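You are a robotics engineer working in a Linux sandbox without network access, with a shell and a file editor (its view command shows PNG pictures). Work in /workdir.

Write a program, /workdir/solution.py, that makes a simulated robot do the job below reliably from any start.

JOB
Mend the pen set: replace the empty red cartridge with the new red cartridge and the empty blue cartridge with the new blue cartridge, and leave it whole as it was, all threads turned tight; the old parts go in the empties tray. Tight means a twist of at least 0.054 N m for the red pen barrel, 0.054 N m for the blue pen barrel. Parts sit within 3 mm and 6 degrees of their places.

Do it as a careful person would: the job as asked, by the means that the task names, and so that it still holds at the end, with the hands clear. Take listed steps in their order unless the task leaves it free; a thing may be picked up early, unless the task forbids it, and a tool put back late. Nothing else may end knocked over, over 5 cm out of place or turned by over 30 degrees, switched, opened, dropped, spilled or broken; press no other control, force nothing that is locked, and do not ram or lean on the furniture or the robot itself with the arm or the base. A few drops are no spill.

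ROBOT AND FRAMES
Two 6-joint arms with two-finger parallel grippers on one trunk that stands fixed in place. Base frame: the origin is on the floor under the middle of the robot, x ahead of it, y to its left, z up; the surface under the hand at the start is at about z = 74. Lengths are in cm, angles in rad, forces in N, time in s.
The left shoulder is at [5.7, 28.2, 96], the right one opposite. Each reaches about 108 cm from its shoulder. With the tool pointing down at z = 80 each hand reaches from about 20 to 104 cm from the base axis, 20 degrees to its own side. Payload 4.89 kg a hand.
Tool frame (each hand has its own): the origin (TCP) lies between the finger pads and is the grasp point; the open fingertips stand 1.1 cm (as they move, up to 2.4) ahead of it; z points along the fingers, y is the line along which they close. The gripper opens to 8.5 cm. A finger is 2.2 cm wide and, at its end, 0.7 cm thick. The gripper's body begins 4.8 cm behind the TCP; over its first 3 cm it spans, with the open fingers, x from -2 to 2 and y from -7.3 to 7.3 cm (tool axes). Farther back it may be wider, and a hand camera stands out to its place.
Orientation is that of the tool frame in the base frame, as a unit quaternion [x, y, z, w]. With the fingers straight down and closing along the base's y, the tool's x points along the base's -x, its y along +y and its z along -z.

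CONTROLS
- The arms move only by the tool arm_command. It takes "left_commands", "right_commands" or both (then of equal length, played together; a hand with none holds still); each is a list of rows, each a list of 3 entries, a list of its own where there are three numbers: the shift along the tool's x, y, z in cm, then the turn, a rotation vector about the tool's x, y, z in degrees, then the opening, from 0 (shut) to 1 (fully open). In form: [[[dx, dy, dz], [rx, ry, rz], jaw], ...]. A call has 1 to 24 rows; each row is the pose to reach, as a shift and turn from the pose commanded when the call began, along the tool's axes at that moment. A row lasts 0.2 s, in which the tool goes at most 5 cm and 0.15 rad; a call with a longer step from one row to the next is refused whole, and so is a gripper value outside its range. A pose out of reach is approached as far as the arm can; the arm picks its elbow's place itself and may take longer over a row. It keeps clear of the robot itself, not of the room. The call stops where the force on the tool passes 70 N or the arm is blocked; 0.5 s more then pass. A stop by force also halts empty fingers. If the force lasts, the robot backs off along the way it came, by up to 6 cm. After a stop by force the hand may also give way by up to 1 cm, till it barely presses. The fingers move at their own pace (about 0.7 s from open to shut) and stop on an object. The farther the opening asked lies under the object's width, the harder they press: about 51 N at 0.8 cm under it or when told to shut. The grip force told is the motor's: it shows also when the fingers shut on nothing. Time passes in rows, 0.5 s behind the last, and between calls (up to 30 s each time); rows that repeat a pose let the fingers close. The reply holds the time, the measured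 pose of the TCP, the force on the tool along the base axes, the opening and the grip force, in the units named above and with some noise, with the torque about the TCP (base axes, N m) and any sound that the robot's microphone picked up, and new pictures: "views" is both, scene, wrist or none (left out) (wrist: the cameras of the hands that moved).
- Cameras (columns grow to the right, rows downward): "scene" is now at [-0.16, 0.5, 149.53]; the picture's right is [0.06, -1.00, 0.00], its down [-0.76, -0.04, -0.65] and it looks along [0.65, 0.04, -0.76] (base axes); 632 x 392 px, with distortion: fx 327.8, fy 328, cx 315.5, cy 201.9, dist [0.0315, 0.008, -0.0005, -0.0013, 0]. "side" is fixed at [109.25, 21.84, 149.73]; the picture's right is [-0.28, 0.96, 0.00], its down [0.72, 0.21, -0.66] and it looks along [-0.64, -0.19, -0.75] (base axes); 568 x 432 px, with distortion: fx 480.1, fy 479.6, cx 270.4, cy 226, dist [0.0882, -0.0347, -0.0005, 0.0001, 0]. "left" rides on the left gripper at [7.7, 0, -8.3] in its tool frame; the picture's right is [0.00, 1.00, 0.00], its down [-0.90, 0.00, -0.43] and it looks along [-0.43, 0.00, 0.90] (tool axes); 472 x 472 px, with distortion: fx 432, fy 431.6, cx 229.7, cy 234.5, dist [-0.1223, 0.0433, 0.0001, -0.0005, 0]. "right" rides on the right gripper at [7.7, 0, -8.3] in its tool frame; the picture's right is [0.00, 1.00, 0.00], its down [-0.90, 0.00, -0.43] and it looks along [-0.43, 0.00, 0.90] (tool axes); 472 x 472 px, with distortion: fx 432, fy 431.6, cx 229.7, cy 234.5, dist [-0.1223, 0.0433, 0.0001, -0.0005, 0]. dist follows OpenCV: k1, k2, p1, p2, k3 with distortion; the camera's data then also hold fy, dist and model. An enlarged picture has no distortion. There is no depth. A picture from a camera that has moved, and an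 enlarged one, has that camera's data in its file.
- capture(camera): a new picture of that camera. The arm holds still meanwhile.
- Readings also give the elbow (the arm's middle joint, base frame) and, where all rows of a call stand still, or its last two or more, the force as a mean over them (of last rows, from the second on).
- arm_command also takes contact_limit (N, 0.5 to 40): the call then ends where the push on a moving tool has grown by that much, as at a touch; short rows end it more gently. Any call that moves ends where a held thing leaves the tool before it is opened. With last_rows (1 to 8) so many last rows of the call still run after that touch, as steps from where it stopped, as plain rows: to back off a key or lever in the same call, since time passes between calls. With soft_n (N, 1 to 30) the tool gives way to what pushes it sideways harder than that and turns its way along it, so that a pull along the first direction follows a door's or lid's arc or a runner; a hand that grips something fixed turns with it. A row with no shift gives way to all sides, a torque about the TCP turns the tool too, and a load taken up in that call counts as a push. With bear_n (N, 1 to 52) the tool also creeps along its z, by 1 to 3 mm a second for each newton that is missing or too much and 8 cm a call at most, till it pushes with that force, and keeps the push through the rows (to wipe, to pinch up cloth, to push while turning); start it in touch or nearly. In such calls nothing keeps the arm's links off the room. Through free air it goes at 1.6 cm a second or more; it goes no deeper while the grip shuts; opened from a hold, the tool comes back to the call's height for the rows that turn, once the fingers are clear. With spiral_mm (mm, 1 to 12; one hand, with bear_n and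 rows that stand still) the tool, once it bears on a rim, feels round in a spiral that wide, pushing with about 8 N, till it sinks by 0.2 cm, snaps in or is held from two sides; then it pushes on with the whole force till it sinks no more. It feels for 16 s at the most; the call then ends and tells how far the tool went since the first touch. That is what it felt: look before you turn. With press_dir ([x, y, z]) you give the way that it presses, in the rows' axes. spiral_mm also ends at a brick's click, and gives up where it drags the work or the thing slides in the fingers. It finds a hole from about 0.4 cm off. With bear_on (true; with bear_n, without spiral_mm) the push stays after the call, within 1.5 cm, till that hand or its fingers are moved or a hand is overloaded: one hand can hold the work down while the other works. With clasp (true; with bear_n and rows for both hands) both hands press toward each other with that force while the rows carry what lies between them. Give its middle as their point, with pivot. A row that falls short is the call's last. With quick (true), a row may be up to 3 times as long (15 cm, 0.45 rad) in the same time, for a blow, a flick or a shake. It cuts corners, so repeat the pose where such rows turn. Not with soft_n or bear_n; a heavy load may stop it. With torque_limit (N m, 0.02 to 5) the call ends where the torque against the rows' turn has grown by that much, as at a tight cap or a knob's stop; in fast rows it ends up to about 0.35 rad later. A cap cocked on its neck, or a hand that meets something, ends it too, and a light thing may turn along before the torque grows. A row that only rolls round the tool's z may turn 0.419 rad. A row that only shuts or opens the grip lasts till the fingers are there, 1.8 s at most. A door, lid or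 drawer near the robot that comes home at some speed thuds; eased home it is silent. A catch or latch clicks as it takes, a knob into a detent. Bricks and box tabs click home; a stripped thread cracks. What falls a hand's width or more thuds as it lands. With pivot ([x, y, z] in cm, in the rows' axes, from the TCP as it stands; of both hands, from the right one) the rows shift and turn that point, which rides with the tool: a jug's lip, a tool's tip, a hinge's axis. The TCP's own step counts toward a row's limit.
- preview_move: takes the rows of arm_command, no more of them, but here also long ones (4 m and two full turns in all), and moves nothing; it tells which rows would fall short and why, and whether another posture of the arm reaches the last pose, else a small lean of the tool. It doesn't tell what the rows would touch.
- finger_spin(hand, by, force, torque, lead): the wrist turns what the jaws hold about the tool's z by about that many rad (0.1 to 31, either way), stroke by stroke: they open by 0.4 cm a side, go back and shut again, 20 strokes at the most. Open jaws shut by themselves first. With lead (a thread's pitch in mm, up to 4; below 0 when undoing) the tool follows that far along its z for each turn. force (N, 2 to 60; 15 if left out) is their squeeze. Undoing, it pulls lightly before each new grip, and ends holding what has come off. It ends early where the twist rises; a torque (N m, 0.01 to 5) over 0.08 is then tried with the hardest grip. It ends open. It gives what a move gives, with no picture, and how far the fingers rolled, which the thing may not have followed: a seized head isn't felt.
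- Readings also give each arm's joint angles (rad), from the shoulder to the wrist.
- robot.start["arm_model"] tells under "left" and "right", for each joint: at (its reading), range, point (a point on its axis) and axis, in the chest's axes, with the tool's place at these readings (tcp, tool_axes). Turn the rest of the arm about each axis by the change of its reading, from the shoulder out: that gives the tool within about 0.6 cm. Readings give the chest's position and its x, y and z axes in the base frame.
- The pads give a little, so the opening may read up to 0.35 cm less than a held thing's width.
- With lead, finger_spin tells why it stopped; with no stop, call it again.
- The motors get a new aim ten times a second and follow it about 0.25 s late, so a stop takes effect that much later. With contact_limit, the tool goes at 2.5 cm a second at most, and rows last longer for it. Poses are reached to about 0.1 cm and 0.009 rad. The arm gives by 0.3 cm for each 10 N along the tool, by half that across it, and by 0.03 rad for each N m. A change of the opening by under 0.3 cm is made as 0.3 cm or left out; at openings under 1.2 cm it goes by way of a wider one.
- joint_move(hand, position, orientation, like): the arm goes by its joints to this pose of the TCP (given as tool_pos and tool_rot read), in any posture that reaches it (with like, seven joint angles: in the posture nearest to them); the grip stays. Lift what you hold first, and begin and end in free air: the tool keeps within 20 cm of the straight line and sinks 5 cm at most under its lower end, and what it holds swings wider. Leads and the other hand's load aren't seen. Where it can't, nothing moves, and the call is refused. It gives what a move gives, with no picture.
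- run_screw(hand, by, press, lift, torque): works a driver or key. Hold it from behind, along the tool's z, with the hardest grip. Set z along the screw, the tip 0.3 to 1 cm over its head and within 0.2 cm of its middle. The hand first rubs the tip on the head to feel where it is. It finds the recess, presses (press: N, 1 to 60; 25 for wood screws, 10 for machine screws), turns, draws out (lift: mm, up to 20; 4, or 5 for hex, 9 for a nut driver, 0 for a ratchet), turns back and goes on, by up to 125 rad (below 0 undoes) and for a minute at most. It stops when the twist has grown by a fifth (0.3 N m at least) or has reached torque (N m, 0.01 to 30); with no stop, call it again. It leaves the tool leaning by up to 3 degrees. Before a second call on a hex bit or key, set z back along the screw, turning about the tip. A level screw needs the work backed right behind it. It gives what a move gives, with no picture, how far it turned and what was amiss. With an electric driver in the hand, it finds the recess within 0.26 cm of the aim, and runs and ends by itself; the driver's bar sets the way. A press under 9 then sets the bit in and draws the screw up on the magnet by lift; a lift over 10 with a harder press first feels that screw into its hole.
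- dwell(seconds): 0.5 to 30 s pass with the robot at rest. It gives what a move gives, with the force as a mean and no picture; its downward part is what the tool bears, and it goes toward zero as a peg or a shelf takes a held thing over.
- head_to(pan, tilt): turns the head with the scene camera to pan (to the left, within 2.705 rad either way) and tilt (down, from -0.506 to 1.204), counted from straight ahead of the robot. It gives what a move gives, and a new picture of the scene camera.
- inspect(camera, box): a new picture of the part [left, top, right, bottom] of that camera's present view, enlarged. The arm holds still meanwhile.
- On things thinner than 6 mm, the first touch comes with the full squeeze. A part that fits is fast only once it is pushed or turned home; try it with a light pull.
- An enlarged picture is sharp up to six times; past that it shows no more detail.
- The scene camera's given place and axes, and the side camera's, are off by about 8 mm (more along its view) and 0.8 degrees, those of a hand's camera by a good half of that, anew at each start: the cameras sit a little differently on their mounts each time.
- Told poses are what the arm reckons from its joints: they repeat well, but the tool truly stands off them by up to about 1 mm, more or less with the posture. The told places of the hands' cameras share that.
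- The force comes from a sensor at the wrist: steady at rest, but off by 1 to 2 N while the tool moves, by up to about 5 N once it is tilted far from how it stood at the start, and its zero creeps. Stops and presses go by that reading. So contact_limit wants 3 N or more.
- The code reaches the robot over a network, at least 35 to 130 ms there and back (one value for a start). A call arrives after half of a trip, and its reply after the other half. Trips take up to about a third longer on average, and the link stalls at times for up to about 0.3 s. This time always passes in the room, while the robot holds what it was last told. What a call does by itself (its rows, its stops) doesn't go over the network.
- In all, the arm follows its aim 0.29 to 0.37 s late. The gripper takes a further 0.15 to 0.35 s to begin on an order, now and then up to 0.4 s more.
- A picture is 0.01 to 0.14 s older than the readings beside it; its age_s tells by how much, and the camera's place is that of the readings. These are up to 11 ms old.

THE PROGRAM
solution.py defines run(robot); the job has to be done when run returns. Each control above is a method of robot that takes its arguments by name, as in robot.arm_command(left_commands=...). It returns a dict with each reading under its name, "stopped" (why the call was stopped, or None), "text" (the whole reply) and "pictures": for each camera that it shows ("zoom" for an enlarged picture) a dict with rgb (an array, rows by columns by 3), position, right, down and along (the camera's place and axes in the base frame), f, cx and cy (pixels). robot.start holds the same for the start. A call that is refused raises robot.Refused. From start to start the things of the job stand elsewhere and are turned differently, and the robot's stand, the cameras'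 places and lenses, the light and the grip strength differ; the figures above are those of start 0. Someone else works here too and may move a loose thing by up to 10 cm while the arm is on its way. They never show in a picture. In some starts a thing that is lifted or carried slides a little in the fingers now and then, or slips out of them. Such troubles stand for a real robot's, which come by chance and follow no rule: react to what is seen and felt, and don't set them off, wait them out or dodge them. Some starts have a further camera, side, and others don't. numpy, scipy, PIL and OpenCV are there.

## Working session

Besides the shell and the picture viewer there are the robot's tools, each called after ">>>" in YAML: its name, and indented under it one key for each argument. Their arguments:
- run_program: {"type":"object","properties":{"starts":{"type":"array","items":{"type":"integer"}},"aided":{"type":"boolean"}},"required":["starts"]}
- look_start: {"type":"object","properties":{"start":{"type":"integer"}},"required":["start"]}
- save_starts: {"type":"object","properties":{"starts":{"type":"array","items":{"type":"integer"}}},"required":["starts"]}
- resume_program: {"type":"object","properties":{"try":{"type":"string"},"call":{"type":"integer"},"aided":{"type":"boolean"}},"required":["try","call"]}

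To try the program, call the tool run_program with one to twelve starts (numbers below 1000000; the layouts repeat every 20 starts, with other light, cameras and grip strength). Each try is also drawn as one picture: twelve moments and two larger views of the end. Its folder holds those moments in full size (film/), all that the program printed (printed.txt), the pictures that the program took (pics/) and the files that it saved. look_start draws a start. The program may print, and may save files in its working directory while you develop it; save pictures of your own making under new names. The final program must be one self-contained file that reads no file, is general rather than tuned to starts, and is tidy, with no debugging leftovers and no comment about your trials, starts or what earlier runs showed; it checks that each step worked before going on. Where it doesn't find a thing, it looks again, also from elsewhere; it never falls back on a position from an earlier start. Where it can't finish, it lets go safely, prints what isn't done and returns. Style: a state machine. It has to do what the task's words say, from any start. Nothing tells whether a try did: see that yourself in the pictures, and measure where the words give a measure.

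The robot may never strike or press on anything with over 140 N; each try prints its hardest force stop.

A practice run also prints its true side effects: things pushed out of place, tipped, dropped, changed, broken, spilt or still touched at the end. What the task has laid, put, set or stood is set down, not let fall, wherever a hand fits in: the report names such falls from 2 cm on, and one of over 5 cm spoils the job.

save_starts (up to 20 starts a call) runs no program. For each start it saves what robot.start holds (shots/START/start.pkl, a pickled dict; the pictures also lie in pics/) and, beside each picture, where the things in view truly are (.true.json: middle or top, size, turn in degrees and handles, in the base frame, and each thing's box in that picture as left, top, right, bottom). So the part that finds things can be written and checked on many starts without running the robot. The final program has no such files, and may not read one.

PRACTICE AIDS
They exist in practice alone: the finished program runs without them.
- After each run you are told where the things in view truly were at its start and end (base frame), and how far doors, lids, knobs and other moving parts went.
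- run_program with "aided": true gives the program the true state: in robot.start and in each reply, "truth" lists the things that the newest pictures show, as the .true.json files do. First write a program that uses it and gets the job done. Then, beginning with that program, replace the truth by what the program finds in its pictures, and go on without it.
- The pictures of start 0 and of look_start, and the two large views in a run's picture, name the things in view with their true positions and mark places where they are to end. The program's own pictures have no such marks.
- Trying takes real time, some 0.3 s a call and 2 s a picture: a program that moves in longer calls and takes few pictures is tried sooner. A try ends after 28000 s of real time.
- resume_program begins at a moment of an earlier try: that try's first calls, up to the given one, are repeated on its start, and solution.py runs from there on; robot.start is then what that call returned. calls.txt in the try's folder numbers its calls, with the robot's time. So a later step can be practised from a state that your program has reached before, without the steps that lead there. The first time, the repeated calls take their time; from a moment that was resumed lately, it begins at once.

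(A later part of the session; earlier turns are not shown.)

>>> run_program:
  starts: [5200,5201,5202,5203,5204,5205,5206,5207,5208,5209]
  aided: false

```text
start 5200: the program ran to its end; ended at 660 s after 335 calls; force stops 0; side effects: none; picture: runs/046_start5200/film.png
truly, at the start (base frame, cm): pen stand middle [60.7, 5.0, 77.3], turned -93.0 degrees; red nib section middle [60.9, 9.2, 79.3], turned -93.0 degrees; red cartridge middle [61.3, -17.0, 77.1], turned -91.0 degrees; red pen barrel middle [60.9, 9.2, 84.2], turned -93.0 degrees; blue nib section middle [60.5, 0.8, 79.3], turned -93.0 degrees; blue cartridge middle [65.8, -9.1, 77.1], turned -91.0 degrees; blue pen barrel middle [60.5, 0.8, 84.2], turned -93.0 degrees; empties tray top [59.6, 27.5, 75.2], turned -91.0 degrees; black cartridge middle [61.4, -13.0, 77.1], turned -91.0 degrees; green cartridge middle [61.4, -9.0, 77.1], turned -91.0 degrees; cartridge holder middle [63.6, -13.0, 75.6], turned -91.0 degrees; empties tray middle [59.6, 27.5, 76.0], turned -91.0 degrees; barrel rest middle [69.6, 27.4, 76.2], turned -91.0 degrees; teal work mat middle [62.8, 7.5, 74.4], turned -91.0 degrees; tester pen leaflet middle [89.7, 8.3, 87.3], turned -89.0 degrees
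truly, at the end (base frame, cm): pen stand middle [61.1, 5.2, 77.3], turned -93.0 degrees; red nib section middle [61.3, 9.4, 79.3], turned -93.0 degrees; red cartridge middle [61.3, 9.4, 82.0], turned -90.0 degrees; red pen barrel middle [61.3, 9.4, 84.2], turned 148.0 degrees; blue nib section middle [60.9, 1.0, 79.3], turned -93.0 degrees; blue cartridge middle [60.9, 1.0, 82.0], turned -90.0 degrees; blue pen barrel middle [60.9, 1.0, 84.2], turned 150.0 degrees; empty blue cartridge middle [60.0, 28.7, 75.6], turned 86.0 degrees; empties tray top [59.7, 27.6, 75.2], turned -91.0 degrees; mounting board middle [65.0, -63.0, 90.1], turned -90.0 degrees; empties tray middle [59.7, 27.6, 76.0], turned -91.0 degrees
The red barrel is screwed tight with 0.15 N m.
The blue barrel is screwed tight with 0.18 N m.
Both pens are mended.

start 5201: the program ran to its end; ended at 645 s after 333 calls; force stops 0; side effects: none; picture: runs/046_start5201/film.png
truly, at the start (base frame, cm): pen stand middle [61.3, -2.6, 77.3], turned -99.0 degrees; red nib section middle [61.9, 1.6, 79.3], turned -99.0 degrees; red cartridge middle [62.4, -26.3, 77.1], turned -90.0 degrees; red pen barrel middle [61.9, 1.6, 84.2], turned -99.0 degrees; blue nib section middle [60.6, -6.7, 79.3], turned -99.0 degrees; blue cartridge middle [66.8, -18.2, 77.1], turned -90.0 degrees; blue pen barrel middle [60.6, -6.7, 84.2], turned -99.0 degrees; empties tray top [60.1, 18.2, 75.2], turned -90.0 degrees; empties tray middle [60.1, 18.2, 76.0], turned -90.0 degrees; black cartridge middle [62.4, -22.3, 77.1], turned -90.0 degrees; green cartridge middle [62.4, -18.3, 77.1], turned -90.0 degrees; cartridge holder middle [64.6, -22.2, 75.6], turned -90.0 degrees; barrel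 rest middle [70.1, 18.3, 76.2], turned -90.0 degrees; teal work mat middle [63.6, -1.7, 74.4], turned -90.0 degrees; mounting board middle [65.0, -73.0, 90.1], turned -90.0 degrees
truly, at the end (base frame, cm): pen stand middle [61.6, -2.6, 77.3], turned -98.0 degrees; red nib section middle [62.2, 1.6, 79.3], turned -98.0 degrees; red cartridge middle [62.2, 1.6, 82.0], turned -83.0 degrees; red pen barrel middle [62.2, 1.6, 84.2], turned 151.0 degrees; blue nib section middle [61.1, -6.7, 79.3], turned -98.0 degrees; blue cartridge middle [61.1, -6.7, 82.0], turned -88.0 degrees; blue pen barrel middle [61.1, -6.7, 84.2], turned 147.0 degrees; empties tray top [60.2, 18.3, 75.2], turned -90.0 degrees; mounting board middle [65.0, -73.0, 90.1], turned -90.0 degrees; black cartridge middle [62.7, -22.2, 77.1], turned -89.0 degrees
The red barrel is screwed tight with 0.16 N m.
The blue barrel is screwed tight with 0.20 N m.
Both pens are mended.

start 5202: the program ran to its end; ended at 689 s after 348 calls; force stops 0; side effects: none; picture: runs/046_start5202/film.png
truly, at the start (base frame, cm): pen stand middle [77.1, 1.2, 77.3], turned -108.0 degrees; red nib section middle [78.5, 5.2, 79.3], turned -108.0 degrees; red cartridge middle [77.4, -25.3, 77.1], turned -89.0 degrees; red pen barrel middle [78.5, 5.2, 84.2], turned -108.0 degrees; blue nib section middle [75.8, -2.8, 79.3], turned -108.0 degrees; blue cartridge middle [81.8, -17.3, 77.1], turned -89.0 degrees; blue pen barrel middle [75.8, -2.8, 84.2], turned -108.0 degrees; empties tray top [74.6, 19.2, 75.2], turned -89.0 degrees; empties tray middle [74.6, 19.2, 76.0], turned -89.0 degrees; black cartridge middle [77.4, -21.3, 77.1], turned -89.0 degrees; green cartridge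 middle [77.4, -17.3, 77.1], turned -89.0 degrees; barrel rest middle [84.6, 19.3, 76.2], turned -89.0 degrees; cartridge holder middle [79.6, -21.3, 75.6], turned -89.0 degrees
truly, at the end (base frame, cm): pen stand middle [77.5, 1.2, 77.3], turned -108.0 degrees; red nib section middle [78.8, 5.2, 79.3], turned -108.0 degrees; red cartridge middle [78.8, 5.2, 82.0], turned -89.0 degrees; red pen barrel middle [78.8, 5.2, 84.2], turned 139.0 degrees; blue nib section middle [76.2, -2.8, 79.3], turned -108.0 degrees; blue cartridge middle [76.2, -2.8, 82.0], turned -89.0 degrees; blue pen barrel middle [76.2, -2.8, 84.2], turned 143.0 degrees; empties tray top [74.7, 19.2, 75.2], turned -89.0 degrees
The red barrel is screwed tight with 0.17 N m.
The blue barrel is screwed tight with 0.14 N m.
Both pens are mended.

start 5203: the program ran to its end; ended at 651 s after 335 calls; force stops 0; side effects: none; picture: runs/046_start5203/film.png
truly, at the start (base frame, cm): pen stand middle [78.1, 5.3, 77.3], turned -101.0 degrees; red nib section middle [78.9, 9.5, 79.3], turned -101.0 degrees; red cartridge middle [71.9, -16.5, 77.1], turned -90.0 degrees; red pen barrel middle [78.9, 9.5, 84.2], turned -101.0 degrees; blue nib section middle [77.3, 1.2, 79.3], turned -101.0 degrees; blue cartridge middle [76.3, -8.5, 77.1], turned -90.0 degrees; blue pen barrel middle [77.3, 1.2, 84.2], turned -101.0 degrees; empties tray top [65.9, 6.5, 75.2], turned -95.0 degrees; empties tray middle [65.9, 6.5, 76.0], turned -95.0 degrees; barrel rest middle [79.4, 28.0, 76.2], turned -90.0 degrees; teal work mat middle [73.0, 8.0, 74.4], turned -90.0 degrees; black cartridge middle [71.9, -12.5, 77.1], turned -90.0 degrees; green cartridge middle [71.9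, -8.5, 77.1], turned -90.0 degrees; cartridge holder middle [74.1, -12.5, 75.6], turned -90.0 degrees
truly, at the end (base frame, cm): pen stand middle [78.3, 5.4, 77.3], turned -100.0 degrees; red nib section middle [79.0, 9.5, 79.3], turned -100.0 degrees; red cartridge middle [79.0, 9.5, 82.0], turned -89.0 degrees; red pen barrel middle [79.0, 9.5, 84.2], turned 148.0 degrees; blue nib section middle [77.5, 1.3, 79.3], turned -100.0 degrees; blue cartridge middle [77.5, 1.3, 81.9], turned -87.0 degrees; blue pen barrel middle [77.5, 1.3, 84.2], turned 143.0 degrees; empty red cartridge middle [66.0, 2.1, 75.6], turned -95.0 degrees; empty blue cartridge middle [65.8, 10.5, 75.6], turned -97.0 degrees; empties tray top [66.0, 6.5, 75.2], turned -95.0 degrees; mounting board middle [75.0, -63.0, 90.1], turned -90.0 degrees
The red barrel is screwed tight with 0.16 N m.
The blue barrel is screwed tight with 0.17 N m.
Both pens are mended.

start 5204: the program ran to its end; ended at 780 s after 420 calls; force stops 0; side effects: none; picture: runs/046_start5204/film.png
truly, at the start (base frame, cm): pen stand middle [67.2, 7.5, 77.3], turned -77.0 degrees; red cartridge middle [67.3, -13.9, 77.1], turned -88.0 degrees; red pen barrel middle [66.2, 11.6, 84.2], turned -77.0 degrees; blue nib section middle [68.1, 3.5, 79.3], turned -77.0 degrees; blue cartridge middle [71.5, -5.7, 77.1], turned -88.0 degrees; blue pen barrel middle [68.1, 3.5, 84.2], turned -77.0 degrees; empties tray top [63.7, 30.6, 75.2], turned -88.0 degrees; barrel rest middle [73.7, 30.8, 76.2], turned -88.0 degrees; empties tray middle [63.7, 30.6, 76.0], turned -88.0 degrees; black cartridge middle [67.2, -9.9, 77.1], turned -88.0 degrees; green cartridge middle [67.1, -5.9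, 77.1], turned -88.0 degrees; cartridge holder middle [69.4, -9.8, 75.6], turned -88.0 degrees; teal work mat middle [67.8, 10.7, 74.4], turned -88.0 degrees; tester pen leaflet middle [95.7, 13.8, 87.3], turned -92.0 degrees
truly, at the end (base frame, cm): pen stand middle [67.3, 7.4, 77.3], turned -77.0 degrees; red nib section middle [66.4, 11.5, 79.3], turned -77.0 degrees; red cartridge middle [66.4, 11.5, 81.9], turned -84.0 degrees; red pen barrel middle [66.4, 11.5, 84.2], turned 169.0 degrees; blue nib section middle [68.3, 3.3, 79.3], turned -77.0 degrees; blue cartridge middle [68.3, 3.3, 82.0], turned -94.0 degrees; blue pen barrel middle [68.3, 3.3, 84.2], turned 168.0 degrees; empties tray top [63.8, 30.5, 75.2], turned -88.0 degrees; mounting board middle [70.0, -58.0, 90.1], turned -90.0 degrees; empties tray middle [63.8, 30.5, 76.0], turned -88.0 degrees
DISCARD (empty red cartridge): the empty red cartridge slipped from the fingers
INSERT (new red cartridge): the new red cartridge slipped from the fingers
The red barrel is screwed tight with 0.13 N m.
The blue barrel is screwed tight with 0.17 N m.
Both pens are mended.

start 5205: the program ran to its end; ended at 684 s after 343 calls; force stops 0; side effects: none; picture: runs/046_start5205/film.png
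truly, at the start (base frame, cm): pen stand middle [71.9, -9.0, 77.3], turned -104.0 degrees; red nib section middle [72.9, -4.9, 79.3], turned -104.0 degrees; red cartridge middle [66.7, -32.8, 77.1], turned -91.0 degrees; red pen barrel middle [72.9, -4.9, 84.2], turned -104.0 degrees; blue nib section middle [70.9, -13.1, 79.3], turned -104.0 degrees; blue cartridge middle [71.3, -24.9, 77.1], turned -91.0 degrees; blue pen barrel middle [70.9, -13.1, 84.2], turned -104.0 degrees; empties tray top [65.3, 11.7, 75.2], turned -91.0 degrees; mounting board middle [70.0, -73.0, 90.1], turned -90.0 degrees; black cartridge middle [66.8, -28.8, 77.1], turned -91.0 degrees; cartridge holder middle [69.0, -28.9, 75.6], turned -91.0 degrees; green cartridge middle [66.9, -24.8, 77.1], turned -91.0 degrees; empties tray middle [65.3, 11.7, 76.0], turned -91.0 degrees; glue tin middle [90.0, -73.0, 90.9], turned -180.0 degrees; barrel rest middle [75.3, 11.5, 76.2], turned -91.0 degrees; teal work mat middle [68.4, -8.3, 74.4], turned -91.0 degrees
truly, at the end (base frame, cm): pen stand middle [72.2, -8.8, 77.3], turned -104.0 degrees; red nib section middle [73.2, -4.7, 79.3], turned -104.0 degrees; red cartridge middle [73.2, -4.7, 82.0], turned -90.0 degrees; red pen barrel middle [73.2, -4.7, 84.2], turned 138.0 degrees; blue nib section middle [71.2, -12.9, 79.3], turned -104.0 degrees; blue cartridge middle [71.3, -12.9, 82.0], turned -97.0 degrees; blue pen barrel middle [71.2, -12.9, 84.2], turned 138.0 degrees; empty blue cartridge middle [65.4, 10.4, 75.6], turned -96.0 degrees; empties tray top [65.4, 11.8, 75.2], turned -91.0 degrees; black cartridge middle [67.0, -28.7, 77.1], turned -92.0 degrees
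The red barrel is screwed tight with 0.16 N m.
The blue barrel is screwed tight with 0.19 N m.
Both pens are mended.

start 5206: the program ran to its end; ended at 652 s after 328 calls; force stops 0; side effects: none; picture: runs/046_start5206/film.png
truly, at the start (base frame, cm): pen stand middle [65.8, 4.5, 77.3], turned -110.0 degrees; red nib section middle [67.3, 8.5, 79.3], turned -110.0 degrees; red cartridge middle [66.0, -22.0, 77.1], turned -92.0 degrees; red pen barrel middle [67.3, 8.5, 84.2], turned -110.0 degrees; blue nib section middle [64.4, 0.6, 79.3], turned -110.0 degrees; blue cartridge middle [70.6, -14.2, 77.1], turned -92.0 degrees; blue pen barrel middle [64.4, 0.6, 84.2], turned -110.0 degrees; empties tray top [65.2, 22.5, 75.2], turned -92.0 degrees; black cartridge middle [66.1, -18.0, 77.1], turned -92.0 degrees; green cartridge middle [66.2, -14.0, 77.1], turned -92.0 degrees; cartridge holder middle [68.3, -18.1, 75.6], turned -92.0 degrees; empties tray middle [65.2, 22.5, 76.0], turned -92.0 degrees; barrel rest middle [75.2, 22.2, 76.2], turned -92.0 degrees; teal work mat middle [68.0, 2.4, 74.4], turned -92.0 degrees
truly, at the end (base frame, cm): pen stand middle [65.9, 4.7, 77.3], turned -110.0 degrees; red nib section middle [67.4, 8.7, 79.3], turned -110.0 degrees; red cartridge middle [67.4, 8.7, 82.0], turned -91.0 degrees; red pen barrel middle [67.4, 8.7, 84.2], turned 138.0 degrees; blue nib section middle [64.5, 0.8, 79.3], turned -110.0 degrees; blue cartridge middle [64.5, 0.8, 82.0], turned -92.0 degrees; blue pen barrel middle [64.5, 0.8, 84.2], turned 138.0 degrees; empties tray top [65.2, 22.6, 75.2], turned -92.0 degrees; mounting board middle [70.0, -68.0, 90.1], turned -90.0 degrees
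The red barrel is screwed tight with 0.19 N m.
The blue barrel is screwed tight with 0.19 N m.
Both pens are mended.

start 5207: the program ran to its end; ended at 659 s after 335 calls; force stops 0; side effects: none; picture: runs/046_start5207/film.png
truly, at the start (base frame, cm): pen stand middle [71.9, 0.6, 77.3], turned -92.0 degrees; red cartridge middle [66.9, -21.1, 77.1], turned -89.0 degrees; red pen barrel middle [72.0, 4.8, 84.2], turned -92.0 degrees; blue nib section middle [71.7, -3.6, 79.3], turned -92.0 degrees; blue cartridge middle [71.2, -13.0, 77.1], turned -89.0 degrees; blue pen barrel middle [71.7, -3.6, 84.2], turned -92.0 degrees; empties tray top [63.9, 23.4, 75.2], turned -89.0 degrees; empties tray middle [63.9, 23.4, 76.0], turned -89.0 degrees; barrel rest middle [73.9, 23.5, 76.2], turned -89.0 degrees; black cartridge middle [66.8, -17.1, 77.1], turned -89.0 degrees; green cartridge middle [66.8, -13.1, 77.1], turned -89.0 degrees; cartridge holder middle [69.0, -17.0, 75.6], turned -89.0 degrees; teal work mat middle [67.7, 3.4, 74.4], turned -89.0 degrees
truly, at the end (base frame, cm): pen stand middle [72.2, 0.8, 77.3], turned -92.0 degrees; red nib section middle [72.4, 5.0, 79.3], turned -92.0 degrees; red cartridge middle [72.4, 5.0, 82.0], turned -86.0 degrees; red pen barrel middle [72.4, 5.0, 84.2], turned 154.0 degrees; blue nib section middle [72.1, -3.4, 79.3], turned -92.0 degrees; blue cartridge middle [72.1, -3.4, 82.0], turned -88.0 degrees; blue pen barrel middle [72.1, -3.4, 84.2], turned 157.0 degrees; empty blue cartridge middle [64.5, 22.8, 75.6], turned -93.0 degrees; empties tray top [64.0, 23.4, 75.2], turned -89.0 degrees; mounting board middle [70.0, -63.0, 90.1], turned -90.0 degrees
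The red barrel is screwed tight with 0.20 N m.
The blue barrel is screwed tight with 0.22 N m.
Both pens are mended.

start 5208: the program ran to its end; ended at 629 s after 329 calls; force stops 0; side effects: none; picture: runs/046_start5208/film.png
truly, at the start (base frame, cm): pen stand middle [68.8, 11.1, 77.3], turned -90.0 degrees; red nib section middle [68.8, 15.3, 79.3], turned -90.0 degrees; red cartridge middle [62.7, -16.6, 77.1], turned -89.0 degrees; red pen barrel middle [68.8, 15.3, 84.2], turned -90.0 degrees; blue nib section middle [68.8, 6.9, 79.3], turned -90.0 degrees; blue cartridge middle [67.0, -8.5, 77.1], turned -89.0 degrees; blue pen barrel middle [68.8, 6.9, 84.2], turned -90.0 degrees; empties tray top [56.7, 6.7, 75.2], turned -166.0 degrees; black cartridge middle [62.6, -12.6, 77.1], turned -89.0 degrees; green cartridge middle [62.6, -8.6, 77.1], turned -89.0 degrees; cartridge holder middle [64.8, -12.5, 75.6], turned -89.0 degrees; empties tray middle [56.7, 6.7, 76.0], turned -166.0 degrees; barrel rest middle [69.8, 28.0, 76.2], turned -89.0 degrees; teal work mat middle [63.6, 8.0, 74.4], turned -89.0 degrees; tester pen leaflet middle [90.3, 12.9, 87.3], turned -89.0 degrees; mounting board middle [65.0, -58.0, 90.1], turned -90.0 degrees
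truly, at the end (base frame, cm): pen stand middle [69.1, 11.2, 77.3], turned -90.0 degrees; red nib section middle [69.2, 15.4, 79.3], turned -90.0 degrees; red cartridge middle [69.2, 15.4, 82.0], turned -88.0 degrees; red pen barrel middle [69.2, 15.4, 84.2], turned 156.0 degrees; blue nib section middle [69.1, 7.0, 79.3], turned -90.0 degrees; blue cartridge middle [69.1, 7.0, 82.0], turned -88.0 degrees; blue pen barrel middle [69.1, 7.0, 84.2], turned 159.0 degrees; empty blue cartridge middle [61.2, 7.1, 75.6], turned 14.0 degrees; empties tray top [56.8, 6.7, 75.2], turned -166.0 degrees; mounting board middle [65.0, -58.0, 90.1], turned -90.0 degrees
The red barrel is screwed tight with 0.16 N m.
The blue barrel is screwed tight with 0.17 N m.
Both pens are mended.

start 5209: the program ran to its end; ended at 685 s after 347 calls; force stops 0; side effects: none; picture: runs/046_start5209/film.png
truly, at the start (base frame, cm): pen stand middle [70.4, -3.1, 77.3], turned -144.0 degrees; red nib section middle [73.8, -0.6, 79.3], turned -144.0 degrees; red cartridge middle [70.5, -24.5, 77.1], turned -92.0 degrees; red pen barrel middle [73.8, -0.6, 84.2], turned -144.0 degrees; blue nib section middle [67.0, -5.6, 79.3], turned -144.0 degrees; blue cartridge middle [75.2, -16.6, 77.1], turned -92.0 degrees; blue pen barrel middle [67.0, -5.6, 84.2], turned -144.0 degrees; empties tray top [69.4, 20.1, 75.2], turned -92.0 degrees; black cartridge middle [70.7, -20.5, 77.1], turned -92.0 degrees; green cartridge middle [70.8, -16.5, 77.1], turned -92.0 degrees; empties tray middle [69.4, 20.1, 76.0], turned -92.0 degrees; cartridge holder middle [72.9, -20.5, 75.6], turned -92.0 degrees; barrel rest middle [79.4, 19.8, 76.2], turned -92.0 degrees
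truly, at the end (base frame, cm): pen stand middle [70.4, -3.0, 77.3], turned -145.0 degrees; red nib section middle [73.9, -0.6, 79.3], turned -145.0 degrees; red cartridge middle [73.9, -0.6, 82.0], turned -96.0 degrees; red pen barrel middle [73.9, -0.6, 84.2], turned 104.0 degrees; blue nib section middle [67.0, -5.4, 79.3], turned -145.0 degrees; blue cartridge middle [67.0, -5.4, 82.0], turned -126.0 degrees; blue pen barrel middle [67.0, -5.4, 84.2], turned 105.0 degrees; empties tray top [69.5, 20.1, 75.2], turned -92.0 degrees
The red barrel is screwed tight with 0.17 N m.
The blue barrel is screwed tight with 0.18 N m.
Both pens are mended.
```

```bash
cd /workdir && cmp solution.py final_046.py && echo same && python3 trays.py 'runs/046*' /tmp/trays046.png; ls runs | tail -15; awk 'length>100{print FILENAME": "FNR": "length}' solution.py
```

```text
same
044_start4104
044_start4108
044_start4109
044_start4110
045_start4108
046_start5200
046_start5201
046_start5202
046_start5203
046_start5204
046_start5205
046_start5206
046_start5207
046_start5208
046_start5209
solution.py: 1504: 101
```

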